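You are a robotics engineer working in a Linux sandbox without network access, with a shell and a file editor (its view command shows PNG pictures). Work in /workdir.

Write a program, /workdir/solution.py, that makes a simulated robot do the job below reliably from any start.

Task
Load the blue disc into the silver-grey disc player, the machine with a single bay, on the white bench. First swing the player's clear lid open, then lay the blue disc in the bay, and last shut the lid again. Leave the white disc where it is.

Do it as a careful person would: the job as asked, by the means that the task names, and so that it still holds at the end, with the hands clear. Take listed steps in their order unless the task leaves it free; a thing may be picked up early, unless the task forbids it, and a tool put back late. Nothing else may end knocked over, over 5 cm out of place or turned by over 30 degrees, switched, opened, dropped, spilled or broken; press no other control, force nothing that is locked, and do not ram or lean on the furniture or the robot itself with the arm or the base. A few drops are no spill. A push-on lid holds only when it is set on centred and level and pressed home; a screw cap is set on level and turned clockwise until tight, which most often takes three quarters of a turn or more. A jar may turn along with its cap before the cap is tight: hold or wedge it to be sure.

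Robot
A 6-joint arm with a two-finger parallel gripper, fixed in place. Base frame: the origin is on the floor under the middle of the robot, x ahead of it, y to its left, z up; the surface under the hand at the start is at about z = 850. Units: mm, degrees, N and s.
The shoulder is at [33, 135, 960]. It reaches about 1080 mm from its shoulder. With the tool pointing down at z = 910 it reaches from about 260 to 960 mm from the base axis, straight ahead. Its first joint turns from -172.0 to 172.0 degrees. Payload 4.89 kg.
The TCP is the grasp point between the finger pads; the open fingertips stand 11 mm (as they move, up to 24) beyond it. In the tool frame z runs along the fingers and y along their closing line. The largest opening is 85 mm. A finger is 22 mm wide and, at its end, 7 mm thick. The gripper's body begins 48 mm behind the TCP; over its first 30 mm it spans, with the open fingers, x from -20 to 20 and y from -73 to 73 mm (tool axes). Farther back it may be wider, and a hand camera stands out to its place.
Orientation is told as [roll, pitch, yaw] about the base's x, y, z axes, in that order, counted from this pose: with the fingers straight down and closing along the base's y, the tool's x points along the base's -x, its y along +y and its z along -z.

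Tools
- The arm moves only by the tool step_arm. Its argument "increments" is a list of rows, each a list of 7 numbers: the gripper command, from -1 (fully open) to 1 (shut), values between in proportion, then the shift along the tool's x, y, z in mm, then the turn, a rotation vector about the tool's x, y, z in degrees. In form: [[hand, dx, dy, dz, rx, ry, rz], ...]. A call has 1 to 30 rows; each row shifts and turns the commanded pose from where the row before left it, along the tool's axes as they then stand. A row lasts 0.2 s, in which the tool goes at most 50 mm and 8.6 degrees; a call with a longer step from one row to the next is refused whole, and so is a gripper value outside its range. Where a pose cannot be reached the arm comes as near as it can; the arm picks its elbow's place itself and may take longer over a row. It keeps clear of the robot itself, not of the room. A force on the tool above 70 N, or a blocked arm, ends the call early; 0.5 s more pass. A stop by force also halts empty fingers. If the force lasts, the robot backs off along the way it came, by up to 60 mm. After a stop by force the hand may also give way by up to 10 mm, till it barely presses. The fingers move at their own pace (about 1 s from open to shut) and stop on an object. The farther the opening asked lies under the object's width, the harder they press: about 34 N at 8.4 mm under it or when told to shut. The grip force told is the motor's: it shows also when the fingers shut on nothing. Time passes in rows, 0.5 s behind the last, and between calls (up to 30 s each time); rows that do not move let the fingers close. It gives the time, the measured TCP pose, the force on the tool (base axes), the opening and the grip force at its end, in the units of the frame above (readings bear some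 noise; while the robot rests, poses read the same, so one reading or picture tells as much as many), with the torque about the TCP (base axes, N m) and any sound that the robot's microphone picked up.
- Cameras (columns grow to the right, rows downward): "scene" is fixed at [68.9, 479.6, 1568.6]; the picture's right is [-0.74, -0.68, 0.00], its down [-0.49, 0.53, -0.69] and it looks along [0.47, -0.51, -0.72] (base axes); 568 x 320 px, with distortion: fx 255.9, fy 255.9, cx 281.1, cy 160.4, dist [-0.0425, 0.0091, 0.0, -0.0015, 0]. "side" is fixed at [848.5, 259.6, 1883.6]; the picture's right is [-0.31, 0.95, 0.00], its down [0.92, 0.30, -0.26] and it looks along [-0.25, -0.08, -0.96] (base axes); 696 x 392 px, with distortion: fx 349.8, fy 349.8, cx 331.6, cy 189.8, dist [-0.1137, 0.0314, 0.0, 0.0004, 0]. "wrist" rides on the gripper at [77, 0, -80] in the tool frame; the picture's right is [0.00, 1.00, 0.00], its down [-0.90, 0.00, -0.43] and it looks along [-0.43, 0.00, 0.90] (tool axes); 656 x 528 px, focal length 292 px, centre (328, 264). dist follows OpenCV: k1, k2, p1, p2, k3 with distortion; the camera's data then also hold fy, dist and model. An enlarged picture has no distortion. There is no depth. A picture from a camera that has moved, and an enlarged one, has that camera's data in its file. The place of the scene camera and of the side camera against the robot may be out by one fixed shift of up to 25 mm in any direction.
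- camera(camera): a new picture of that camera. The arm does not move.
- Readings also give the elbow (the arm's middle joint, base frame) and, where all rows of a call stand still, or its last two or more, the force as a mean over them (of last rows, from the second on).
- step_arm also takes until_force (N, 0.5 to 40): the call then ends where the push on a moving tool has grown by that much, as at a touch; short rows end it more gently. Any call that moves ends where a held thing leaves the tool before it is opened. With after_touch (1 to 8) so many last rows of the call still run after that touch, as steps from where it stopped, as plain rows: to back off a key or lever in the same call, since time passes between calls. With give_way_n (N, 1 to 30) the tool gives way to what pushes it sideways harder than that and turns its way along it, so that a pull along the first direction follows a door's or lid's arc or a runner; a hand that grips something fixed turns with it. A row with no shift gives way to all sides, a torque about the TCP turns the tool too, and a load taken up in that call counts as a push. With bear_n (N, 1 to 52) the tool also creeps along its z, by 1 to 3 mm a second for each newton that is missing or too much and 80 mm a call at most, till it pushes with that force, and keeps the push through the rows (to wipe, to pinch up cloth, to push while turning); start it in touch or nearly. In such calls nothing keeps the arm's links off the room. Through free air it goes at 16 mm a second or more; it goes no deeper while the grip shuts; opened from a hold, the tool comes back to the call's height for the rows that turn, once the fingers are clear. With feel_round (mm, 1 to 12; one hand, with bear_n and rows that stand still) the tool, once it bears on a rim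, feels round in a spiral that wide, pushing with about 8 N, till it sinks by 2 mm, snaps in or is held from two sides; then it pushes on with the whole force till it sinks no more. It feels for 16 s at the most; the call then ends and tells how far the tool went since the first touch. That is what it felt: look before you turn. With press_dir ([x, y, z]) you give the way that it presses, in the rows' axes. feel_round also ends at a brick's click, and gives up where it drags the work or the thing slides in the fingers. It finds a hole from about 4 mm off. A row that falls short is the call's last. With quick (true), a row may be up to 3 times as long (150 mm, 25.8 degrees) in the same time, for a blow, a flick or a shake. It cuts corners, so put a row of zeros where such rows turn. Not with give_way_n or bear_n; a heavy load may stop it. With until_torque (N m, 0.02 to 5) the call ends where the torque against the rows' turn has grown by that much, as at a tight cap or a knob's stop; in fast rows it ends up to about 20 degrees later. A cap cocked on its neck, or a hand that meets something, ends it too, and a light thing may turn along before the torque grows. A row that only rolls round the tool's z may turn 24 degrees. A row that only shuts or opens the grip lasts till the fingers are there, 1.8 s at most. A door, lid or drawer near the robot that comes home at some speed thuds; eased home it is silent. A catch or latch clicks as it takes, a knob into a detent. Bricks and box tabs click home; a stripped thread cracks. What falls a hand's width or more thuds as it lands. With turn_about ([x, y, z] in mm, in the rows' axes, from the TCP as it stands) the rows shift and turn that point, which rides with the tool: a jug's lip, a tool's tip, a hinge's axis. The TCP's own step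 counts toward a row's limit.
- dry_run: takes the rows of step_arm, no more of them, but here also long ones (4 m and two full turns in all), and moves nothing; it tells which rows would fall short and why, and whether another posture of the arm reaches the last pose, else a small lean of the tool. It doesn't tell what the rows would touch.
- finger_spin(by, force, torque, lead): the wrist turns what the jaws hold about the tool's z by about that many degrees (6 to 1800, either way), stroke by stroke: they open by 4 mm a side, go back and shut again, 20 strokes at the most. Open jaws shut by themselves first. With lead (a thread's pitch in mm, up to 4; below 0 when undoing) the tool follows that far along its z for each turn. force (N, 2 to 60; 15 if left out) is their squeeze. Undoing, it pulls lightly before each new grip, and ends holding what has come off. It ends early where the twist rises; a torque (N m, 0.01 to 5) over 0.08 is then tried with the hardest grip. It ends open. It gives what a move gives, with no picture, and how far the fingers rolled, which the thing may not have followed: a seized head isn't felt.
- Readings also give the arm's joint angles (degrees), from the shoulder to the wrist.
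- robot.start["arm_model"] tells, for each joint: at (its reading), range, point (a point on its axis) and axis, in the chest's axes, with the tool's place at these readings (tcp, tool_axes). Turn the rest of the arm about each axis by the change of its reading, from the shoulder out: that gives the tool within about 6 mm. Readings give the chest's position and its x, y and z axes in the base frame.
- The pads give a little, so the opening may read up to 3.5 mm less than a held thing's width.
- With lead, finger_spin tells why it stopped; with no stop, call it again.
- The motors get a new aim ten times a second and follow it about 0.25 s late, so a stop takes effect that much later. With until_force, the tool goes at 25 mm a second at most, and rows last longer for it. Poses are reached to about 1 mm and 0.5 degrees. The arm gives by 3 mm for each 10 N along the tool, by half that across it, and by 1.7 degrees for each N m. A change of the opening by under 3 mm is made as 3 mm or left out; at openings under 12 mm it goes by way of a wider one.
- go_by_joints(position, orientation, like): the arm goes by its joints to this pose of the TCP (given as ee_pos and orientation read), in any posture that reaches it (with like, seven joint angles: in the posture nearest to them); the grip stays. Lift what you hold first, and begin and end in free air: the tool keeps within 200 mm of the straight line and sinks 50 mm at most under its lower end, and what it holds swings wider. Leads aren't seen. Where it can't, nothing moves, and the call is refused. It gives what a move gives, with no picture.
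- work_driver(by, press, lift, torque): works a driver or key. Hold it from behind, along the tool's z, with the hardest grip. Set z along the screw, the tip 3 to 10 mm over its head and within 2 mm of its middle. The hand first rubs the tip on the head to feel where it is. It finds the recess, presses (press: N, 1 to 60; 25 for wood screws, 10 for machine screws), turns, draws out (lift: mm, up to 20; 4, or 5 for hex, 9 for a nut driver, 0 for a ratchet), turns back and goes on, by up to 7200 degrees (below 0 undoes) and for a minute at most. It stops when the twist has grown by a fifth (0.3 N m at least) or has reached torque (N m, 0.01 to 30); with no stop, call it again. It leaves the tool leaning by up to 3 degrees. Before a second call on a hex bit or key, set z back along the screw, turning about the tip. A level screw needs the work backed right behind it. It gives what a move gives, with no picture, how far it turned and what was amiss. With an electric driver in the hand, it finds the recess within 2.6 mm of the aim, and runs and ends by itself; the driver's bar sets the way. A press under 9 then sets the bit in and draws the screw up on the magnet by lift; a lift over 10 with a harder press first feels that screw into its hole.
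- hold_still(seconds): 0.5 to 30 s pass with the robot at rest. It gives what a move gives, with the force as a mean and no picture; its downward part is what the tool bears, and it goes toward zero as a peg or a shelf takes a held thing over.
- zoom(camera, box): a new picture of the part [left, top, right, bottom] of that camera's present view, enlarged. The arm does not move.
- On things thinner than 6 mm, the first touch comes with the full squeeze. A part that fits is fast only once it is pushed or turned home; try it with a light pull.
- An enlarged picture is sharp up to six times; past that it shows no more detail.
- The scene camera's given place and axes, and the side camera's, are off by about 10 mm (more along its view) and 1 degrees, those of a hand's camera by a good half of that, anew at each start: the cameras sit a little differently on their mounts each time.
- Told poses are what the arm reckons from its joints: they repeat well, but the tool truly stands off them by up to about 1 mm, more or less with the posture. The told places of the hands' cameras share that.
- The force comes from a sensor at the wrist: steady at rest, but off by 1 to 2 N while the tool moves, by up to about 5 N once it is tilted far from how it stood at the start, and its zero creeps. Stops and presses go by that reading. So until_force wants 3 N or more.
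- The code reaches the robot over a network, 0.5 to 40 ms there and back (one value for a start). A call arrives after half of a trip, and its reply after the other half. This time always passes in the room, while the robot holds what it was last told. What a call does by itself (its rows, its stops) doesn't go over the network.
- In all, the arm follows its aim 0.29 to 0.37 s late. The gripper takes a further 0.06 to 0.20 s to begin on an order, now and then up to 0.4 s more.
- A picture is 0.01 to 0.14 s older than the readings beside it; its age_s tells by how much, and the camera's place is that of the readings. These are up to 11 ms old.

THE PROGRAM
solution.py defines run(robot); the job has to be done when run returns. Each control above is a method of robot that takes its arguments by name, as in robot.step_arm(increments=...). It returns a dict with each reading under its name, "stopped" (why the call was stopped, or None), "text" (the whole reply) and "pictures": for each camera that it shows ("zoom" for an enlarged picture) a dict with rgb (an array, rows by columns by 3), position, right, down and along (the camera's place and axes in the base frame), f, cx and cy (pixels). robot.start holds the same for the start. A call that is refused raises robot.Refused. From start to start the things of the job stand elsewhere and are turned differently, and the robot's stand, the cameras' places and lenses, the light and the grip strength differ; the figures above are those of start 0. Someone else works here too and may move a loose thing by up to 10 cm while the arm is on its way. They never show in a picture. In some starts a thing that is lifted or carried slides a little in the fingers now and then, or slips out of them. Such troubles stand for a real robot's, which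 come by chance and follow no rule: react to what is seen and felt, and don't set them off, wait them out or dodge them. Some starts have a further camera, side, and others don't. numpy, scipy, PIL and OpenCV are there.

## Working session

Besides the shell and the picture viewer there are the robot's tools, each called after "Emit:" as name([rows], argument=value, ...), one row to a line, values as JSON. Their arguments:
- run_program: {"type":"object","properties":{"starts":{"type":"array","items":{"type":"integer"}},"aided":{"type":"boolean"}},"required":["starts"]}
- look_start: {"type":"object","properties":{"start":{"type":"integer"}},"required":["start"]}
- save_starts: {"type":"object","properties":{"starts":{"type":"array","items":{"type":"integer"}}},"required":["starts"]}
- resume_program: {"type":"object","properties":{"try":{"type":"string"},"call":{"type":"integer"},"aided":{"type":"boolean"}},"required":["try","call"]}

Start 0 reads:
time_s: 0.0
ee_pos: [337.2, 192.2, 1269.9]
orientation: [0.0, 0.0, 0.0]
ft_force: [0.0, 0.0, 0.0]
wrist_torque: [0.0, 0.0, 0.0]
finger_gap: 85.3
grip_force: 0.0
joint angles: [11.3, -20.8, 0.0, 87.6, 66.8, 90.0, 11.4]
elbow: [-89.0, -23.0, 1356.9]
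chest position: [0.0, 0.1, 960.0]
chest axes: [[1.0, 0.0, 0.0], [0.0, 1.0, 0.0], [0.0, 0.0, 1.0]]
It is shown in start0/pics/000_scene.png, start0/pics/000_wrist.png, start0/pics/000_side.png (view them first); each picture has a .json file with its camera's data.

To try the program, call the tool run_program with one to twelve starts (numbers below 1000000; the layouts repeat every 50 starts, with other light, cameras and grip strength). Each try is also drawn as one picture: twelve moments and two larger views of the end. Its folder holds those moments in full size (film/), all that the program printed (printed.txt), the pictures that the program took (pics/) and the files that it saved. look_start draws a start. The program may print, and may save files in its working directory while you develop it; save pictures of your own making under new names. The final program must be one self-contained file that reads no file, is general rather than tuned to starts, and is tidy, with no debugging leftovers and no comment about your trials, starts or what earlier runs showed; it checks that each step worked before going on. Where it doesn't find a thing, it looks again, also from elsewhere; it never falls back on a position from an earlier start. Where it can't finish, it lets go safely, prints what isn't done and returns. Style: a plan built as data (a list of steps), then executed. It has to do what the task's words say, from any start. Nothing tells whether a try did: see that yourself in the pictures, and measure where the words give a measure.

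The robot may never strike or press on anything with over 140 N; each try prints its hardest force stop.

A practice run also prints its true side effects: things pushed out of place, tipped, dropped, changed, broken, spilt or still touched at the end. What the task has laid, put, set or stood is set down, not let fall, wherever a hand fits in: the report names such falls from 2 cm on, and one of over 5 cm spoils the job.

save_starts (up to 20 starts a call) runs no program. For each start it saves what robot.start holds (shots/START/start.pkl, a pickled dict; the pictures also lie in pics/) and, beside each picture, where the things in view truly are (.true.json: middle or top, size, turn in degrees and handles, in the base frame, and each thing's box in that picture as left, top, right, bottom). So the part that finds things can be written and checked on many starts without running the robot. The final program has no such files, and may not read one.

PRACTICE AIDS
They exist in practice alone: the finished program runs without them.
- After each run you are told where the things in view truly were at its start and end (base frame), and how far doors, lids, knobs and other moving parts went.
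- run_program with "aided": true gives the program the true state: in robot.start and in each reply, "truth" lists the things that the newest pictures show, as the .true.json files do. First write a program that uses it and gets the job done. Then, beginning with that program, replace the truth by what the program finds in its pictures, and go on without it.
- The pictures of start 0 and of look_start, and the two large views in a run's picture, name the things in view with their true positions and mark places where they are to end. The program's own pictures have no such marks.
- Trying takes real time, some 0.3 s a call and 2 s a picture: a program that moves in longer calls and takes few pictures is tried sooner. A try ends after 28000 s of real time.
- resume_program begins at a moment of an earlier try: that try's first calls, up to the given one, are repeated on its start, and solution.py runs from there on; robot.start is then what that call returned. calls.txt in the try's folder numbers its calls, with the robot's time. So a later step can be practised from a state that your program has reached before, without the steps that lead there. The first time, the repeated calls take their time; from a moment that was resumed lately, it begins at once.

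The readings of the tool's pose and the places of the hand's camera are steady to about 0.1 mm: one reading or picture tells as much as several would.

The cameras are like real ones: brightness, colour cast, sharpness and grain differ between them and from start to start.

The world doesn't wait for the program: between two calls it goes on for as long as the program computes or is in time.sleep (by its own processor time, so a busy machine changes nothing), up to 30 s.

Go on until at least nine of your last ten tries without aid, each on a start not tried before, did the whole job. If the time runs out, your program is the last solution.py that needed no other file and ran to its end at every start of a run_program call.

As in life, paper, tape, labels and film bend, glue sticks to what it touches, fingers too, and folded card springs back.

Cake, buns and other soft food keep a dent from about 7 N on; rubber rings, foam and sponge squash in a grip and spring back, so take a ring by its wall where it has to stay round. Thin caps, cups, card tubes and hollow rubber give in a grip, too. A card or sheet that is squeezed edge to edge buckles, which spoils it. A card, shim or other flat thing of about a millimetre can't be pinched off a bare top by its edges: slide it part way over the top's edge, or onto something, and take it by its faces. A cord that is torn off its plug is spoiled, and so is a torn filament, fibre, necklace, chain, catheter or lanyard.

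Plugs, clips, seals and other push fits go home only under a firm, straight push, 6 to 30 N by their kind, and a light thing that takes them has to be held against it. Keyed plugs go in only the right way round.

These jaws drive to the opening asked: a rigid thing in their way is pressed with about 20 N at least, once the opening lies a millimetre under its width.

```bash
cd /workdir; ls -laR . | head -50; cat start0/pics/*.json; nproc; free -g; python3 -V
```

```text
.:
total 16
drwxr-xr-x  4 agent agent 4096 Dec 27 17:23 .
drwxr-xr-x 22 root  root  4096 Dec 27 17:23 ..
drwxr-xr-x  2 agent agent 4096 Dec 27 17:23 pics
drwxr-xr-x  3 agent agent 4096 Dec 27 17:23 start0

./pics:
total 8
drwxr-xr-x 2 agent agent 4096 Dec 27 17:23 .
drwxr-xr-x 4 agent agent 4096 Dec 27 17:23 ..

./start0:
total 12
drwxr-xr-x 3 agent agent 4096 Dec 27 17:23 .
drwxr-xr-x 4 agent agent 4096 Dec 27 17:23 ..
drwxr-xr-x 2 agent agent 4096 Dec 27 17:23 pics

./start0/pics:
total 1056
drwxr-xr-x 2 agent agent   4096 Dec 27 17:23 .
drwxr-xr-x 3 agent agent   4096 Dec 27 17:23 ..
-rw-r--r-- 1 agent agent    272 Jan  1  1970 000_scene.json
-rw-r--r-- 1 agent agent 272222 Jan  1  1970 000_scene.png
-rw-r--r-- 1 agent agent    271 Jan  1  1970 000_side.json
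-rw-r--r-- 1 agent agent 380018 Jan  1  1970 000_side.png
-rw-r--r-- 1 agent agent    193 Jan  1  1970 000_wrist.json
-rw-r--r-- 1 agent agent 403879 Jan  1  1970 000_wrist.png
{"position": [68.9, 479.6, 1568.6], "right": [-0.7353, -0.6778, 0.0], "down": [-0.4881, 0.5294, -0.6939], "along": [0.4703, -0.5102, -0.7201], "f": 255.9, "cx": 281.1, "cy": 160.4, "fy": 255.9, "dist": [-0.0425, 0.0091, 0.0, -0.0015, 0], "model": "radial", "age_s": 0.096}{"position": [848.5, 259.6, 1883.6], "right": [-0.3059, 0.9521, 0.0], "down": [0.9186, 0.2951, -0.2628], "along": [-0.2502, -0.0804, -0.9648], "f": 349.8, "cx": 331.6, "cy": 189.8, "fy": 349.8, "dist": [-0.1137, 0.0314, 0.0, 0.0004, 0], "model": "radial", "age_s": 0.082}{"position": [261.5, 192.6, 1349.5], "right": [0.0006, 1.0, 0.0007], "down": [0.9028, -0.0009, 0.4301], "along": [0.4301, 0.0003, -0.9028], "f": 291.5, "cx": 328.0, "cy": 264.0, "age_s": 0.081}2
               total        used        free      shared  buff/cache   available
Mem:               3           0           3           0           0           3
Swap:              0           0           0
Python 3.13.15
```

View /workdir/start0/pics/000_scene.png

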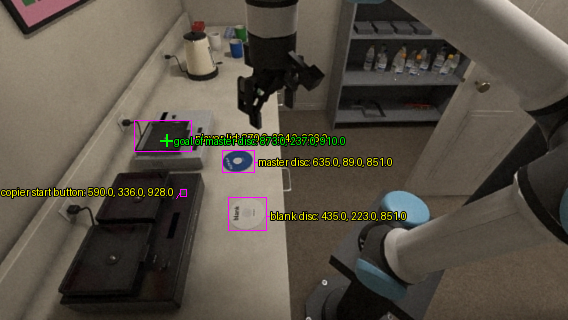

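View /workdir/start0/pics/000_wrist.png

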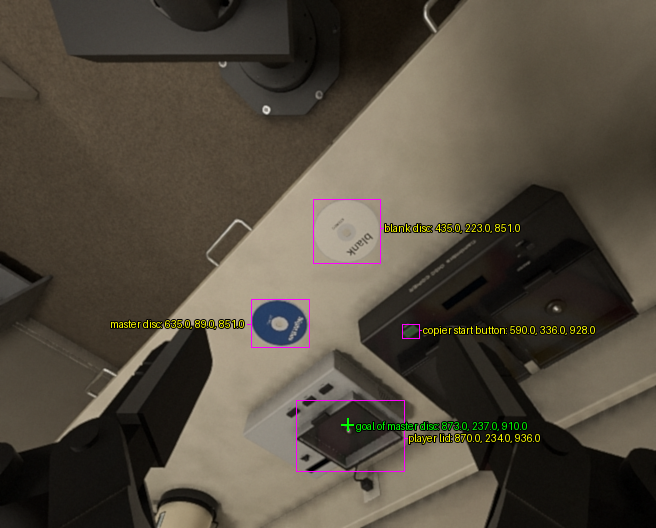

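View /workdir/start0/pics/000_side.png

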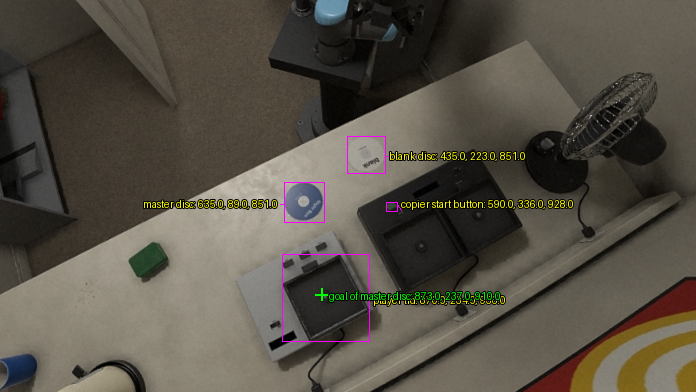

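Emit:
save_starts(starts=[0,1,2,3,4,5,6,7,8,9,10,11,12,13,14,15,16,17,18,19])

```text
shots/0: start.pkl, pics/000_scene.true.json, pics/000_wrist.true.json, pics/000_side.true.json
shots/1: start.pkl, pics/000_scene.true.json, pics/000_wrist.true.json, pics/000_side.true.json
shots/2: start.pkl, pics/000_scene.true.json, pics/000_wrist.true.json, pics/000_side.true.json
shots/3: start.pkl, pics/000_scene.true.json, pics/000_wrist.true.json, pics/000_side.true.json
shots/4: start.pkl, pics/000_scene.true.json, pics/000_wrist.true.json, pics/000_side.true.json
shots/5: start.pkl, pics/000_scene.true.json, pics/000_wrist.true.json, pics/000_side.true.json
shots/6: start.pkl, pics/000_scene.true.json, pics/000_wrist.true.json, pics/000_side.true.json
shots/7: start.pkl, pics/000_scene.true.json, pics/000_wrist.true.json, pics/000_side.true.json
shots/8: start.pkl, pics/000_scene.true.json, pics/000_wrist.true.json, pics/000_side.true.json
shots/9: start.pkl, pics/000_scene.true.json, pics/000_wrist.true.json, pics/000_side.true.json
shots/10: start.pkl, pics/000_scene.true.json, pics/000_wrist.true.json, pics/000_side.true.json
shots/11: start.pkl, pics/000_scene.true.json, pics/000_wrist.true.json, pics/000_side.true.json
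shots/12: start.pkl, pics/000_scene.true.json, pics/000_wrist.true.json, pics/000_side.true.json
shots/13: start.pkl, pics/000_scene.true.json, pics/000_wrist.true.json, pics/000_side.true.json
shots/14: start.pkl, pics/000_scene.true.json, pics/000_wrist.true.json, pics/000_side.true.json
shots/15: start.pkl, pics/000_scene.true.json, pics/000_wrist.true.json, pics/000_side.true.json
shots/16: start.pkl, pics/000_scene.true.json, pics/000_wrist.true.json, pics/000_side.true.json
shots/17: start.pkl, pics/000_scene.true.json, pics/000_wrist.true.json, pics/000_side.true.json
shots/18: start.pkl, pics/000_scene.true.json, pics/000_wrist.true.json, pics/000_side.true.json
shots/19: start.pkl, pics/000_scene.true.json, pics/000_wrist.true.json, pics/000_side.true.json
```

Emit:
look_start(start=1)

```text
time_s: 0.0
ee_pos: [336.7, 192.9, 1307.3]
orientation: [0.0, 0.0, 0.0]
ft_force: [0.0, 0.0, 0.0]
wrist_torque: [0.0, 0.0, 0.0]
finger_gap: 85.2
grip_force: 0.0
joint angles: [11.5, -18.6, 0.0, 80.2, 61.6, 90.0, 11.5]
elbow: [-74.0, -20.0, 1363.0]
chest position: [-0.0, 0.2, 960.0]
chest axes: [[1.0, 0.0, 0.0], [0.0, 1.0, 0.0], [0.0, 0.0, 1.0]]
pictures: runs/002_start1/pics/000_scene.png, runs/002_start1/pics/000_wrist.png, runs/002_start1/pics/000_side.png
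```

```bash
cd /workdir; ls shots/0 shots/0/pics; cat shots/0/pics/000_side.true.json; echo; cat shots/0/pics/000_wrist.true.json; python3 -c "
import pickle
d=pickle.load(open('shots/0/start.pkl','rb'))
for k,v in d.items():
    if k=='pictures':
        for c,p in v.items(): print(c,{a:(b if a!='rgb' else b.shape) for a,b in p.items()})
    else: print(k,':',v)
"; pip list 2>/dev/null
```

```text
shots/0:
pics
start.pkl

shots/0/pics:
000_scene.json
000_scene.png
000_scene.true.json
000_side.json
000_side.png
000_side.true.json
000_wrist.json
000_wrist.png
000_wrist.true.json
{"time_s": 0.0, "things": [{"name": "player lid", "centre": [870.0, 234.0, 936.0], "handles": [[810.0, 174.0, 937.0]], "moves": "turns", "axis": [-0.71, 0.71, 0.0], "pivot": [930.0, 293.0, 935.0], "now": -0.0, "shut_open": [0.0, 100.0], "box": [282, 254, 369, 341]}, {"name": "master disc", "centre": [635.0, 89.0, 851.0], "size": [120.0, 120.0, 1.0], "yaw": -23.0, "tilt": 0, "foot_top_z": [850.0, 851.0], "box": [284, 182, 324, 222]}, {"name": "player bay", "top": [873.0, 237.0, 910.0], "size": [160.0, 150.0], "yaw": -45.0}, {"name": "blank disc", "centre": [435.0, 223.0, 851.0], "size": [120.0, 120.0, 1.0], "yaw": -45.0, "tilt": 0, "foot_top_z": [850.0, 851.0], "box": [347, 136, 385, 173]}, {"name": "copier start button", "centre": [590.0, 336.0, 928.0], "handles": [[590.0, 336.0, 931.0]], "moves": "slides", "axis": [0.0, 0.0, -1.0], "now": -0.0, "shut_open": [0.0, 3.0], "box": [386, 202, 397, 211]}]}
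{"time_s": 0.0, "things": [{"name": "player lid", "centre": [870.0, 234.0, 936.0], "handles": [[810.0, 174.0, 937.0]], "moves": "turns", "axis": [-0.71, 0.71, 0.0], "pivot": [930.0, 293.0, 935.0], "now": -0.0, "shut_open": [0.0, 100.0], "box": [296, 400, 404, 471]}, {"name": "master disc", "centre": [635.0, 89.0, 851.0], "size": [120.0, 120.0, 1.0], "yaw": -23.0, "tilt": 0, "foot_top_z": [850.0, 851.0], "box": [251, 299, 309, 347]}, {"name": "player bay", "top": [873.0, 237.0, 910.0], "size": [160.0, 150.0], "yaw": -45.0}, {"name": "blank disc", "centre": [435.0, 223.0, 851.0], "size": [120.0, 120.0, 1.0], "yaw": -45.0, "tilt": 0, "foot_top_z": [850.0, 851.0], "box": [313, 199, 380, 263]}, {"name": "copier start button", "centre": [590.0, 336.0, 928.0], "handles": [[590.0, 336.0, 931.0]], "moves": "slides", "axis": [0.0, 0.0, -1.0], "now": -0.0, "shut_open": [0.0, 3.0], "box": [402, 324, 419, 338]}]}stopped : None
text : time_s: 0.0
ee_pos: [337.2, 192.2, 1269.9]
orientation: [0.0, 0.0, 0.0]
ft_force: [0.0, 0.0, 0.0]
wrist_torque: [0.0, 0.0, 0.0]
finger_gap: 85.3
grip_force: 0.0
joint angles: [11.3, -20.8, 0.0, 87.6, 66.8, 90.0, 11.4]
elbow: [-89.0, -23.0, 1356.9]
chest position: [0.0, 0.1, 960.0]
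chest axes: [[1.0, 0.0, 0.0], [0.0, 1.0, 0.0], [0.0, 0.0, 1.0]]
time_s : 0.0
ee_pos : [337.2, 192.2, 1269.9]
orientation : [0.0, 0.0, 0.0]
ft_force : [0.0, 0.0, 0.0]
wrist_torque : [0.0, 0.0, 0.0]
finger_gap : 85.3
grip_force : 0.0
joint angles : [11.3, -20.8, 0.0, 87.6, 66.8, 90.0, 11.4]
elbow : [-89.0, -23.0, 1356.9]
chest position : [0.0, 0.1, 960.0]
chest axes : [[1.0, 0.0, 0.0], [0.0, 1.0, 0.0], [0.0, 0.0, 1.0]]
scene {'position': array([  68.9,  479.6, 1568.6]), 'right': array([-0.7353, -0.6778,  0.    ]), 'down': array([-0.4881,  0.5294, -0.6939]), 'along': array([ 0.4703, -0.5102, -0.7201]), 'f': 255.9, 'cx': 281.1, 'cy': 160.4, 'fy': 255.9, 'dist': array([-0.0425,  0.0091,  0.    , -0.0015,  0.    ]), 'model': 'radial', 'age_s': 0.096, 'rgb': (320, 568, 3)}
wrist {'position': array([ 261.5,  192.6, 1349.5]), 'right': array([6.e-04, 1.e+00, 7.e-04]), 'down': array([ 9.028e-01, -9.000e-04,  4.301e-01]), 'along': array([ 4.301e-01,  3.000e-04, -9.028e-01]), 'f': 291.5, 'cx': 328.0, 'cy': 264.0, 'age_s': 0.081, 'rgb': (528, 656, 3)}
side {'position': array([ 848.5,  259.6, 1883.6]), 'right': array([-0.3059,  0.9521,  0.    ]), 'down': array([ 0.9186,  0.2951, -0.2628]), 'along': array([-0.2502, -0.0804, -0.9648]), 'f': 349.8, 'cx': 331.6, 'cy': 189.8, 'fy': 349.8, 'dist': array([-0.1137,  0.0314,  0.    ,  0.0004,  0.    ]), 'model': 'radial', 'age_s': 0.082, 'rgb': (392, 696, 3)}
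arm_model : {'at': [11.34, -20.78, 0.0, 87.58, 66.79, 90.0, 11.35], 'range': [[-170.0, 170.0], [-95.0, 112.0], [0.0, 0.0], [2.0, 164.0], [-66.0, 273.0], [-170.0, 170.0], [-175.0, 175.0]], 'point': [[60.0, 0.0, 0.0], [32.9, 135.3, 0.0], [32.9, 135.3, 0.0], [-89.2, -22.8, 397.4], [264.1, 48.1, 551.8], [239.1, 172.6, 551.8], [337.1, 192.3, 451.7]], 'axis': [[0.0, 0.0, 1.0], [-0.1967, 0.9805, 0.0], [0.0, 0.0, 0.0], [-0.1967, 0.9805, 0.0], [0.1967, -0.9805, 0.0], [-0.9805, -0.1967, 0.0003], [-0.0003, 0.0, -1.0]], 'slides': [False, False, False, False, False, False, False], 'tcp': [337.1, 192.3, 309.7], 'tool_axes': [[-1.0, 0.0001, 0.0003], [0.0001, 1.0, 0.0], [-0.0003, 0.0, -1.0]]}
```

Emit:
save_starts(starts=[20,21,22,23,24,25,26,27,28,29,30,31,32,33,34,35,36,37,38,39])

```text
shots/20: start.pkl, pics/000_scene.true.json, pics/000_wrist.true.json, pics/000_side.true.json
shots/21: start.pkl, pics/000_scene.true.json, pics/000_wrist.true.json, pics/000_side.true.json
shots/22: start.pkl, pics/000_scene.true.json, pics/000_wrist.true.json, pics/000_side.true.json
shots/23: start.pkl, pics/000_scene.true.json, pics/000_wrist.true.json, pics/000_side.true.json
shots/24: start.pkl, pics/000_scene.true.json, pics/000_wrist.true.json, pics/000_side.true.json
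shots/25: start.pkl, pics/000_scene.true.json, pics/000_wrist.true.json, pics/000_side.true.json
shots/26: start.pkl, pics/000_scene.true.json, pics/000_wrist.true.json, pics/000_side.true.json
shots/27: start.pkl, pics/000_scene.true.json, pics/000_wrist.true.json, pics/000_side.true.json
shots/28: start.pkl, pics/000_scene.true.json, pics/000_wrist.true.json, pics/000_side.true.json
shots/29: start.pkl, pics/000_scene.true.json, pics/000_wrist.true.json, pics/000_side.true.json
shots/30: start.pkl, pics/000_scene.true.json, pics/000_wrist.true.json, pics/000_side.true.json
shots/31: start.pkl, pics/000_scene.true.json, pics/000_wrist.true.json, pics/000_side.true.json
shots/32: start.pkl, pics/000_scene.true.json, pics/000_wrist.true.json, pics/000_side.true.json
shots/33: start.pkl, pics/000_scene.true.json, pics/000_wrist.true.json, pics/000_side.true.json
shots/34: start.pkl, pics/000_scene.true.json, pics/000_wrist.true.json, pics/000_side.true.json
shots/35: start.pkl, pics/000_scene.true.json, pics/000_wrist.true.json, pics/000_side.true.json
shots/36: start.pkl, pics/000_scene.true.json, pics/000_wrist.true.json, pics/000_side.true.json
shots/37: start.pkl, pics/000_scene.true.json, pics/000_wrist.true.json, pics/000_side.true.json
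shots/38: start.pkl, pics/000_scene.true.json, pics/000_wrist.true.json, pics/000_side.true.json
shots/39: start.pkl, pics/000_scene.true.json, pics/000_wrist.true.json, pics/000_side.true.json
```

```bash
cd /workdir; cat > /tmp/summ.py <<'E'
import json,pickle,numpy as np,glob
for s in range(40):
    d=pickle.load(open(f'shots/{s}/start.pkl','rb'))
    T={}
    for f in glob.glob(f'shots/{s}/pics/*.true.json'):
        for t in json.load(open(f))['things']: T[t['name']]=t
    l=T.get('player lid',{});b=T.get('player bay',{});m=T.get('master disc',{});w=T.get('blank disc',{})
    print(s,d['ee_pos'],list(d['pictures']),'\n   lid',l.get('centre'),l.get('handles'),l.get('pivot'),l.get('now'),l.get('shut_open'),'bay',b.get('top'),b.get('size'),b.get('yaw'),'\n   blue',m.get('centre'),m.get('size'),'white',w.get('centre'),'btn',T.get('copier start button',{}).get('centre'),[k for k in T if k not in('player lid','player bay','master disc','blank disc','copier start button')])
E
python3 /tmp/summ.py; python3 -c "import numpy,scipy,cv2,PIL;print(numpy.__version__,scipy.__version__,cv2.__version__,PIL.__version__)"; python3 -c "import matplotlib"
```

```text
0 [337.2, 192.2, 1269.9] ['scene', 'wrist', 'side'] 
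   lid [870.0, 234.0, 936.0] [[810.0, 174.0, 937.0]] [930.0, 293.0, 935.0] -0.0 [0.0, 100.0] bay [873.0, 237.0, 910.0] [160.0, 150.0] -45.0 
   blue [635.0, 89.0, 851.0] [120.0, 120.0, 1.0] white [435.0, 223.0, 851.0] btn [590.0, 336.0, 928.0] []
1 [336.7, 192.9, 1307.3] ['scene', 'wrist', 'side'] 
   lid [800.0, 234.0, 936.0] [[740.0, 174.0, 937.0]] [859.0, 293.0, 935.0] -0.0 [0.0, 100.0] bay [803.0, 237.0, 910.0] [160.0, 150.0] -45.0 
   blue [501.0, 50.0, 851.0] [120.0, 120.0, 1.0] white None btn [520.0, 336.0, 928.0] []
2 [332.4, 288.0, 1303.2] ['scene', 'wrist', 'side'] 
   lid [799.0, 234.0, 936.0] [[740.0, 174.0, 937.0]] [859.0, 294.0, 935.0] -0.0 [0.0, 100.0] bay [802.0, 237.0, 910.0] [160.0, 150.0] -45.0 
   blue [682.0, 12.0, 851.0] [120.0, 120.0, 1.0] white None btn [520.0, 336.0, 928.0] ['copier power switch']
3 [196.1, 334.6, 1323.8] ['scene', 'wrist', 'side'] 
   lid [799.0, 305.0, 936.0] [[740.0, 245.0, 937.0]] [859.0, 365.0, 935.0] -0.0 [0.0, 100.0] bay [802.0, 308.0, 910.0] [160.0, 150.0] -45.0 
   blue [566.0, 76.0, 851.0] [120.0, 120.0, 1.0] white None btn None []
4 [434.4, 191.0, 1237.6] ['scene', 'wrist', 'side'] 
   lid [799.0, 305.0, 936.0] [[740.0, 245.0, 937.0]] [859.0, 365.0, 935.0] -0.0 [0.0, 100.0] bay [802.0, 308.0, 910.0] [160.0, 150.0] -45.0 
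   blue [558.0, 89.0, 851.0] [120.0, 120.0, 1.0] white [364.0, 294.0, 851.0] btn [520.0, 407.0, 928.0] ['player play button', 'player skip button']
5 [458.6, 13.2, 1274.6] ['scene', 'wrist', 'side'] 
   lid [764.0, 199.0, 936.0] [[704.0, 139.0, 937.0]] [824.0, 258.0, 935.0] -0.0 [0.0, 100.0] bay [767.0, 202.0, 910.0] [160.0, 150.0] -45.0 
   blue [677.0, -148.0, 851.0] [120.0, 120.0, 1.0] white None btn None ['player play button', 'player skip button', 'player stop button']
6 [454.8, -9.8, 1258.0] ['scene', 'wrist', 'side'] 
   lid [799.0, 234.0, 936.0] [[740.0, 174.0, 937.0]] [859.0, 294.0, 935.0] -0.0 [0.0, 100.0] bay [802.0, 237.0, 910.0] [160.0, 150.0] -45.0 
   blue [705.0, -164.0, 851.0] [120.0, 120.0, 1.0] white None btn None []
7 [442.3, -56.3, 1303.7] ['scene', 'wrist', 'side'] 
   lid [799.0, 234.0, 936.0] [[740.0, 174.0, 937.0]] [859.0, 294.0, 935.0] -0.0 [0.0, 100.0] bay [802.0, 237.0, 910.0] [160.0, 150.0] -45.0 
   blue [554.0, 45.0, 851.0] [120.0, 120.0, 1.0] white None btn None []
8 [337.6, -191.4, 1282.1] ['scene', 'wrist', 'side'] 
   lid [800.0, 234.0, 936.0] [[740.0, 174.0, 937.0]] [859.0, 293.0, 935.0] -0.0 [0.0, 100.0] bay [803.0, 237.0, 910.0] [160.0, 150.0] -45.0 
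   blue [439.0, 93.0, 851.0] [120.0, 120.0, 1.0] white None btn None []
9 [312.4, 229.5, 1301.7] ['scene', 'wrist', 'side'] 
   lid [835.0, 270.0, 936.0] [[775.0, 210.0, 937.0]] [894.0, 329.0, 935.0] -0.0 [0.0, 100.0] bay [838.0, 273.0, 910.0] [160.0, 150.0] -45.0 
   blue [807.0, -135.0, 851.0] [120.0, 120.0, 1.0] white None btn None []
10 [449.7, 150.8, 1255.4] ['scene', 'wrist', 'side'] 
   lid [764.0, 269.0, 936.0] [[704.0, 210.0, 937.0]] [824.0, 329.0, 935.0] -0.0 [0.0, 100.0] bay [767.0, 273.0, 910.0] [160.0, 150.0] -45.0 
   blue [644.0, -39.0, 851.0] [120.0, 120.0, 1.0] white [329.0, 258.0, 851.0] btn [484.0, 371.0, 928.0] ['player play button', 'player skip button', 'player stop button']
11 [275.3, 274.2, 1281.6] ['scene', 'wrist', 'side'] 
   lid [800.0, 234.0, 936.0] [[740.0, 174.0, 937.0]] [859.0, 293.0, 935.0] -0.0 [0.0, 100.0] bay [803.0, 237.0, 910.0] [160.0, 150.0] -45.0 
   blue [588.0, -6.0, 851.0] [120.0, 120.0, 1.0] white [364.0, 223.0, 851.0] btn [520.0, 336.0, 928.0] ['copier power switch']
12 [314.1, -227.9, 1340.6] ['scene', 'wrist', 'side'] 
   lid [799.0, 163.0, 936.0] [[740.0, 104.0, 937.0]] [859.0, 223.0, 935.0] -0.0 [0.0, 100.0] bay [803.0, 166.0, 910.0] [160.0, 150.0] -45.0 
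   blue [459.0, -23.0, 851.0] [120.0, 120.0, 1.0] white None btn None []
13 [372.1, -107.8, 1328.2] ['scene', 'wrist', 'side'] 
   lid [835.0, 270.0, 936.0] [[775.0, 210.0, 937.0]] [894.0, 329.0, 935.0] -0.0 [0.0, 100.0] bay [838.0, 273.0, 910.0] [160.0, 150.0] -45.0 
   blue [585.0, 129.0, 851.0] [120.0, 120.0, 1.0] white None btn None []
14 [387.3, -22.7, 1340.3] ['scene', 'wrist', 'side'] 
   lid [800.0, 305.0, 936.0] [[740.0, 245.0, 937.0]] [859.0, 364.0, 935.0] -0.0 [0.0, 100.0] bay [803.0, 308.0, 910.0] [160.0, 150.0] -45.0 
   blue [649.0, -42.0, 851.0] [120.0, 120.0, 1.0] white None btn None []
15 [495.9, -260.9, 1238.5] ['scene', 'wrist', 'side'] 
   lid [835.0, 270.0, 936.0] [[775.0, 210.0, 937.0]] [894.0, 329.0, 935.0] -0.0 [0.0, 100.0] bay [838.0, 273.0, 910.0] [160.0, 150.0] -45.0 
   blue [676.0, 20.0, 851.0] [120.0, 120.0, 1.0] white None btn None []
16 [436.3, 107.7, 1264.2] ['scene', 'wrist', 'side'] 
   lid [764.0, 269.0, 936.0] [[704.0, 210.0, 937.0]] [824.0, 329.0, 935.0] -0.0 [0.0, 100.0] bay [767.0, 273.0, 910.0] [160.0, 150.0] -45.0 
   blue [553.0, 65.0, 851.0] [120.0, 120.0, 1.0] white None btn [484.0, 371.0, 928.0] ['player play button', 'player skip button']
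17 [411.4, -174.7, 1270.1] ['scene', 'wrist', 'side'] 
   lid [799.0, 234.0, 936.0] [[740.0, 174.0, 937.0]] [859.0, 294.0, 935.0] -0.0 [0.0, 100.0] bay [802.0, 237.0, 910.0] [160.0, 150.0] -45.0 
   blue [574.0, 142.0, 851.0] [120.0, 120.0, 1.0] white None btn None []
18 [321.9, -215.7, 1313.9] ['scene', 'wrist', 'side'] 
   lid [799.0, 234.0, 936.0] [[740.0, 174.0, 937.0]] [859.0, 294.0, 935.0] -0.0 [0.0, 100.0] bay [802.0, 237.0, 910.0] [160.0, 150.0] -45.0 
   blue [732.0, -156.0, 851.0] [120.0, 120.0, 1.0] white None btn None []
19 [371.8, 109.7, 1296.1] ['scene', 'wrist', 'side'] 
   lid [835.0, 198.0, 936.0] [[775.0, 139.0, 937.0]] [894.0, 258.0, 935.0] -0.0 [0.0, 100.0] bay [838.0, 202.0, 910.0] [160.0, 150.0] -45.0 
   blue [750.0, -123.0, 851.0] [120.0, 120.0, 1.0] white None btn None []
20 [387.4, -23.3, 1323.3] ['scene', 'wrist', 'side'] 
   lid [835.0, 198.0, 936.0] [[775.0, 139.0, 937.0]] [894.0, 258.0, 935.0] -0.0 [0.0, 100.0] bay [838.0, 202.0, 910.0] [160.0, 150.0] -45.0 
   blue [707.0, -143.0, 851.0] [120.0, 120.0, 1.0] white None btn None []
21 [465.5, 189.3, 1253.0] ['scene', 'wrist', 'side'] 
   lid [799.0, 234.0, 936.0] [[740.0, 174.0, 937.0]] [859.0, 294.0, 935.0] -0.0 [0.0, 100.0] bay [802.0, 237.0, 910.0] [160.0, 150.0] -45.0 
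   blue [558.0, -50.0, 851.0] [120.0, 120.0, 1.0] white [364.0, 223.0, 851.0] btn [520.0, 336.0, 928.0] ['player play button', 'disc copy lid', 'player skip button']
22 [242.7, 302.6, 1336.6] ['scene', 'wrist', 'side'] 
   lid [764.0, 269.0, 936.0] [[704.0, 210.0, 937.0]] [824.0, 329.0, 935.0] -0.0 [0.0, 100.0] bay [767.0, 273.0, 910.0] [160.0, 150.0] -45.0 
   blue [503.0, 118.0, 851.0] [120.0, 120.0, 1.0] white None btn None []
23 [303.7, 307.0, 1266.3] ['scene', 'wrist', 'side'] 
   lid [835.0, 199.0, 936.0] [[775.0, 139.0, 937.0]] [894.0, 258.0, 935.0] -0.0 [0.0, 100.0] bay [838.0, 202.0, 910.0] [160.0, 150.0] -45.0 
   blue [641.0, -82.0, 851.0] [120.0, 120.0, 1.0] white [399.0, 188.0, 851.0] btn [555.0, 301.0, 928.0] ['copier power switch', 'disc master lid']
24 [465.2, 91.8, 1262.9] ['scene', 'wrist', 'side'] 
   lid [835.0, 270.0, 936.0] [[775.0, 210.0, 937.0]] [894.0, 329.0, 935.0] -0.0 [0.0, 100.0] bay [838.0, 273.0, 910.0] [160.0, 150.0] -45.0 
   blue [631.0, 60.0, 851.0] [120.0, 120.0, 1.0] white [399.0, 258.0, 851.0] btn [555.0, 371.0, 928.0] ['player play button']
25 [249.3, 403.8, 1251.4] ['scene', 'wrist', 'side'] 
   lid [835.0, 270.0, 936.0] [[775.0, 210.0, 937.0]] [894.0, 329.0, 935.0] -0.0 [0.0, 100.0] bay [838.0, 273.0, 910.0] [160.0, 150.0] -45.0 
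   blue [523.0, 173.0, 851.0] [120.0, 120.0, 1.0] white None btn [555.0, 371.0, 928.0] ['copier power switch', 'desk fan vanes', 'disc master lid']
26 [281.7, 266.5, 1308.6] ['scene', 'wrist', 'side'] 
   lid [799.0, 234.0, 936.0] [[740.0, 174.0, 937.0]] [859.0, 294.0, 935.0] -0.0 [0.0, 100.0] bay [802.0, 237.0, 910.0] [160.0, 150.0] -45.0 
   blue [733.0, -59.0, 851.0] [120.0, 120.0, 1.0] white None btn None ['copier power switch']
27 [266.8, 391.7, 1265.1] ['scene', 'wrist', 'side'] 
   lid [870.0, 234.0, 936.0] [[810.0, 174.0, 937.0]] [930.0, 294.0, 935.0] -0.0 [0.0, 100.0] bay [873.0, 237.0, 910.0] [160.0, 150.0] -45.0 
   blue [717.0, 23.0, 851.0] [120.0, 120.0, 1.0] white None btn None ['copier power switch', 'desk fan vanes']
28 [423.4, -231.5, 1243.7] ['scene', 'wrist', 'side'] 
   lid [835.0, 270.0, 936.0] [[775.0, 210.0, 937.0]] [894.0, 329.0, 935.0] -0.0 [0.0, 100.0] bay [838.0, 273.0, 910.0] [160.0, 150.0] -45.0 
   blue [641.0, 108.0, 851.0] [120.0, 120.0, 1.0] white None btn None []
29 [442.2, -42.5, 1244.8] ['scene', 'wrist', 'side'] 
   lid [729.0, 234.0, 936.0] [[669.0, 174.0, 937.0]] [788.0, 294.0, 935.0] -0.0 [0.0, 100.0] bay [732.0, 237.0, 910.0] [160.0, 150.0] -45.0 
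   blue [403.0, 81.0, 851.0] [120.0, 120.0, 1.0] white None btn None ['player skip button', 'player play button', 'player stop button']
30 [387.6, 17.0, 1320.7] ['scene', 'wrist', 'side'] 
   lid [835.0, 199.0, 936.0] [[775.0, 139.0, 937.0]] [894.0, 258.0, 935.0] -0.0 [0.0, 100.0] bay [838.0, 202.0, 910.0] [160.0, 150.0] -45.0 
   blue [731.0, -174.0, 851.0] [120.0, 120.0, 1.0] white None btn None []
31 [462.8, -104.0, 1277.9] ['scene', 'wrist', 'side'] 
   lid [835.0, 199.0, 936.0] [[775.0, 139.0, 937.0]] [894.0, 258.0, 935.0] -0.0 [0.0, 100.0] bay [838.0, 202.0, 910.0] [160.0, 150.0] -45.0 
   blue [718.0, -169.0, 851.0] [120.0, 120.0, 1.0] white None btn None []
32 [388.3, 10.6, 1325.3] ['scene', 'wrist', 'side'] 
   lid [870.0, 234.0, 936.0] [[810.0, 174.0, 937.0]] [930.0, 294.0, 935.0] -0.0 [0.0, 100.0] bay [873.0, 237.0, 910.0] [160.0, 150.0] -45.0 
   blue [842.0, -171.0, 851.0] [120.0, 120.0, 1.0] white None btn None []
33 [382.1, -72.1, 1333.5] ['scene', 'wrist', 'side'] 
   lid [799.0, 234.0, 936.0] [[740.0, 174.0, 937.0]] [859.0, 294.0, 935.0] -0.0 [0.0, 100.0] bay [802.0, 237.0, 910.0] [160.0, 150.0] -45.0 
   blue [575.0, -17.0, 851.0] [120.0, 120.0, 1.0] white None btn None []
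34 [231.3, 312.0, 1342.0] ['scene', 'wrist', 'side'] 
   lid [870.0, 234.0, 936.0] [[810.0, 174.0, 937.0]] [930.0, 294.0, 935.0] -0.0 [0.0, 100.0] bay [873.0, 237.0, 910.0] [160.0, 150.0] -45.0 
   blue [810.0, -99.0, 851.0] [120.0, 120.0, 1.0] white None btn None []
35 [371.2, 113.1, 1297.5] ['scene', 'wrist', 'side'] 
   lid [835.0, 198.0, 936.0] [[775.0, 139.0, 937.0]] [894.0, 258.0, 935.0] -0.0 [0.0, 100.0] bay [838.0, 202.0, 910.0] [160.0, 150.0] -45.0 
   blue [829.0, -147.0, 851.0] [120.0, 120.0, 1.0] white None btn None []
36 [496.7, -107.8, 1242.7] ['scene', 'wrist', 'side'] 
   lid [835.0, 199.0, 936.0] [[775.0, 139.0, 937.0]] [894.0, 258.0, 935.0] -0.0 [0.0, 100.0] bay [838.0, 202.0, 910.0] [160.0, 150.0] -45.0 
   blue [519.0, 54.0, 851.0] [120.0, 120.0, 1.0] white None btn None []
37 [387.3, -26.2, 1332.2] ['scene', 'wrist', 'side'] 
   lid [835.0, 269.0, 936.0] [[775.0, 209.0, 937.0]] [894.0, 329.0, 935.0] -0.0 [0.0, 100.0] bay [838.0, 272.0, 910.0] [160.0, 150.0] -45.0 
   blue [843.0, -105.0, 851.0] [120.0, 120.0, 1.0] white None btn None []
38 [471.2, -56.5, 1264.0] ['scene', 'wrist', 'side'] 
   lid [870.0, 234.0, 936.0] [[810.0, 174.0, 937.0]] [930.0, 293.0, 935.0] -0.0 [0.0, 100.0] bay [873.0, 237.0, 910.0] [160.0, 150.0] -45.0 
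   blue [649.0, 24.0, 851.0] [120.0, 120.0, 1.0] white None btn None []
39 [416.9, -169.8, 1258.4] ['scene', 'wrist', 'side'] 
   lid [764.0, 269.0, 936.0] [[704.0, 210.0, 937.0]] [824.0, 329.0, 935.0] -0.0 [0.0, 100.0] bay [767.0, 273.0, 910.0] [160.0, 150.0] -45.0 
   blue [519.0, 95.0, 851.0] [120.0, 120.0, 1.0] white None btn None []
2.3.5 1.16.1 4.12.0 12.3.0Traceback (most recent call last):
  File "<string>", line 1, in <module>
    import matplotlib
ModuleNotFoundError: No module named 'matplotlib'
```

```bash
cd /workdir; mkdir -p v; cat > /tmp/mont.py <<'E'
import pickle,numpy as np,cv2,sys
def mont(ims,cols,w):
    h=int(w*max(i.shape[0]/i.shape[1] for i in ims))
    rows=(len(ims)+cols-1)//cols
    M=np.zeros((rows*h,cols*w,3),np.uint8)
    for k,i in enumerate(ims):
        j=cv2.resize(i,(w,int(w*i.shape[0]/i.shape[1])),interpolation=cv2.INTER_AREA)
        M[k//cols*h:k//cols*h+j.shape[0],k%cols*w:k%cols*w+w]=j
    return M
if __name__=='__main__':
  for cam in ['wrist','scene']:
    for a in (0,20):
        ims=[]
        for s in range(a,a+20):
            d=pickle.load(open(f'shots/{s}/start.pkl','rb'))
            i=d['pictures'][cam]['rgb'][:,:,::-1].copy()
            cv2.putText(i,str(s),(5,30),0,1,(0,255,255),2)
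            ims.append(i)
        cv2.imwrite(f'v/m_{cam}_{a}.png',mont(ims,5,390))
E
python3 /tmp/mont.py
```

```text
(no output)
```

View /workdir/v/m_wrist_0.png

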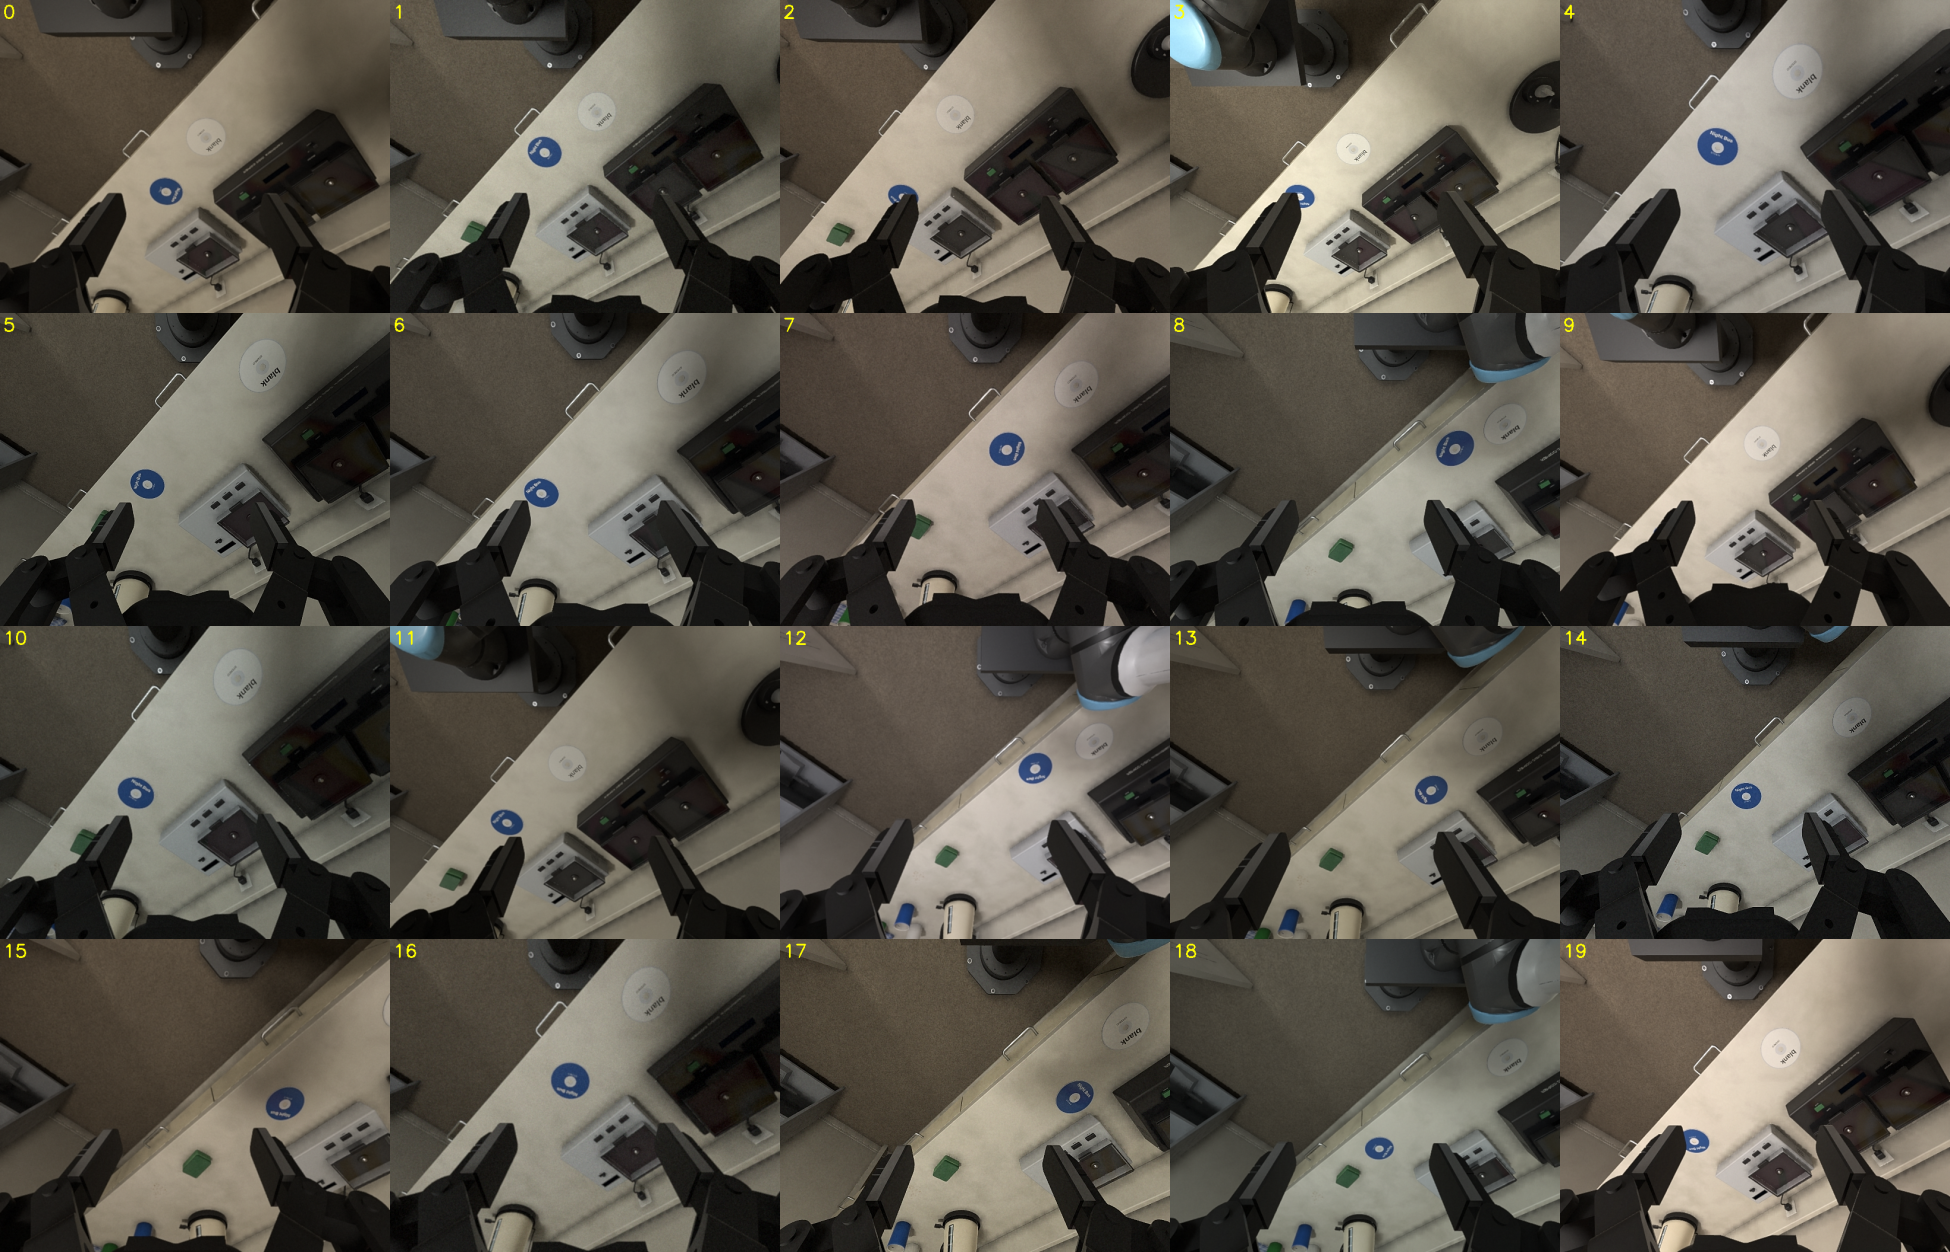

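View /workdir/v/m_scene_0.png

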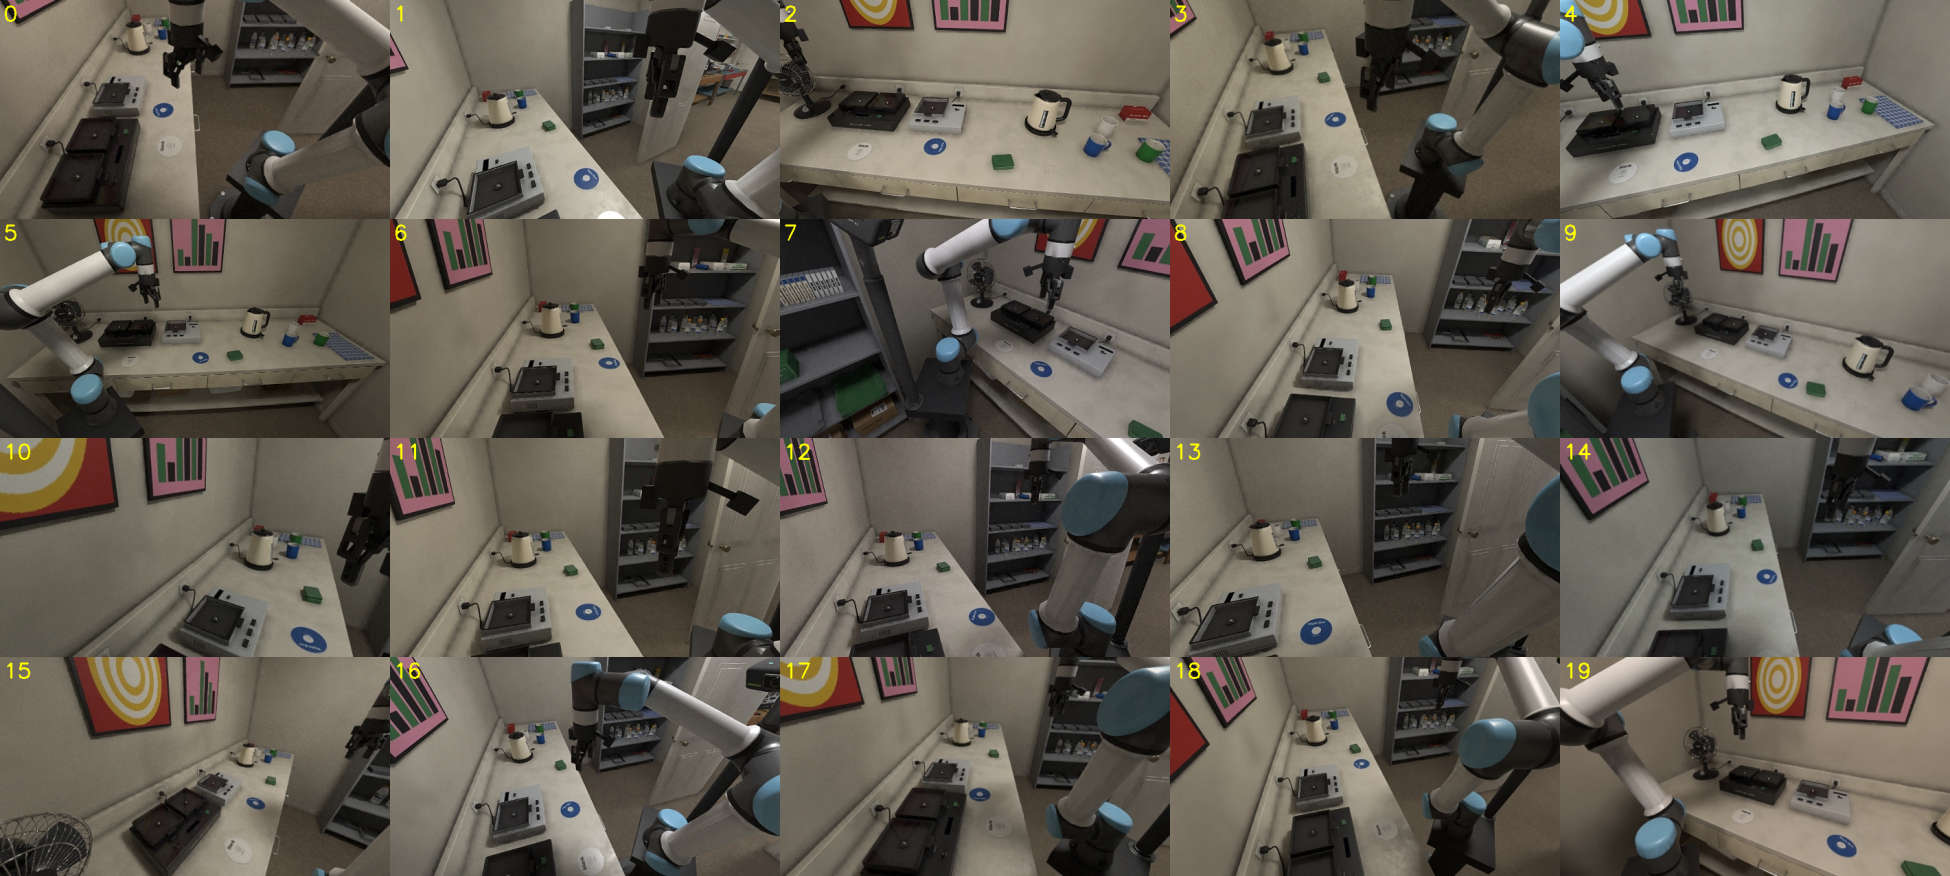

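```bash
cd /workdir; mkdir -p dev; cat > dev/base.py <<'E'
import numpy as np, cv2, pickle
from scipy.spatial.transform import Rotation as Rot
R0=np.diag([-1.,1.,-1.])
def rpy2R(o): return Rot.from_euler('xyz',o,degrees=True).as_matrix()@R0
def R2rpy(R): return Rot.from_matrix(R@R0).as_euler('xyz',degrees=True)
def rot(axis,deg):
    a=np.asarray(axis,float); return Rot.from_rotvec(a/np.linalg.norm(a)*np.radians(deg)).as_matrix()
Z=np.array([0,0,1.]); U=np.array([1,-1,0])/2**.5; V=np.array([1,1,0])/2**.5
def B(u,v,z): return U*u+V*v+Z*z
def toB(p): p=np.asarray(p,float); return np.round([p@U,p@V,p[2]],1)
class Arm:
    def __init__(s,robot):
        s.r=robot; s.hand=-1; s.upd(robot.start); s.n=0
    def upd(s,d):
        s.d=d; s.p=np.array(d['ee_pos'],float); s.R=rpy2R(d['orientation']); return d
    def rows(s,poses,step=40,turn=7,hand=None):
        rows=[];p,R=s.p,s.R
        h=s.hand if hand is None else hand
        for q,Q in poses:
            q=np.asarray(q,float)
            rv=Rot.from_matrix(R.T@Q).as_rotvec()
            n=max(1,int(np.ceil(max(np.linalg.norm(q-p)/step,np.degrees(np.linalg.norm(rv))/turn))))
            d=(q-p)/n
            for i in range(n):
                rows.append([h,*(R.T@d),*np.degrees(rv/n)]); R=R@Rot.from_rotvec(rv/n).as_matrix()
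            p=q
        return [[float(x) for x in r] for r in rows]
    def path(s,poses,step=40,turn=7,hand=None,**kw):
        if hand is not None: s.hand=hand
        rows=s.rows(poses,step,turn)
        for i in range(0,len(rows),30):
            d=s.upd(s.r.step_arm(increments=rows[i:i+30],**kw))
            if d['stopped']: print('STOP',d['stopped']); break
        return d
    def move(s,p,R=None,**kw): return s.path([(p,s.R if R is None else R)],**kw)
    def grip(s,h,n=1):
        s.hand=h; return s.upd(s.r.step_arm(increments=[[h,0,0,0,0,0,0]]*n))
    def say(s,t=''):
        d=s.d; print(t,'t',d['time_s'],'uvz',toB(s.p),'rpy',d['orientation'],'F',toB(d['ft_force']),'T',np.round([np.dot(d['wrist_torque'],a) for a in (U,V,Z)],2),'gap',d['finger_gap'],'gf',d['grip_force'],'J',d['joint angles'],d['stopped'])
    def snap(s,name,cam='wrist',box=None):
        d=s.r.zoom(camera=cam,box=box) if box else s.r.camera(camera=cam)
        p=d['pictures']['zoom' if box else cam]
        pickle.dump(p,open(name+'.pkl','wb')); cv2.imwrite(name+'.png',p['rgb'][:,:,::-1]); return p
def down(yaw): return rot(Z,yaw)@R0
E
cat > dev/e1.py <<'E'
def run(robot):
    a=Arm(robot)
    print(robot.start.get('truth'))
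    bay=np.array([803,237,910.])
    d=a.move(bay-V*120+Z*250,down(45)); print(d['text']); print(d.keys(), d['pictures'].keys()); a.say()
    a.snap('a1')
    a.move(bay-V*60+Z*110,down(45)); a.say()
    a.snap('a2')
    d=robot.zoom(camera='wrist',box=[164,132,492,396]); print(d['text']); print({k:(v if k!='rgb' else v.shape) for k,v in d['pictures']['zoom'].items()})
    a.move(bay-V*170+Z*70,rot(U,30)@down(45)); a.say()
    a.snap('a3')
    a.move(bay-V*120+Z*200,down(45)); a.say()
    a.move(bay-V*20-U*130+Z*100,rot(V,-20)@down(-45)); a.say()
    a.snap('a4')
    a.move(bay-V*120+Z*200,down(45)); a.say()
    a.move([501-30,50-30,950],down(45)); a.say()
    a.snap('a5')
    a.move(B(319,200,930),rot(U,40)@down(45)); a.say()
    a.snap('a6')
E
cat dev/base.py dev/e1.py > solution.py
```

```text
(no output)
```

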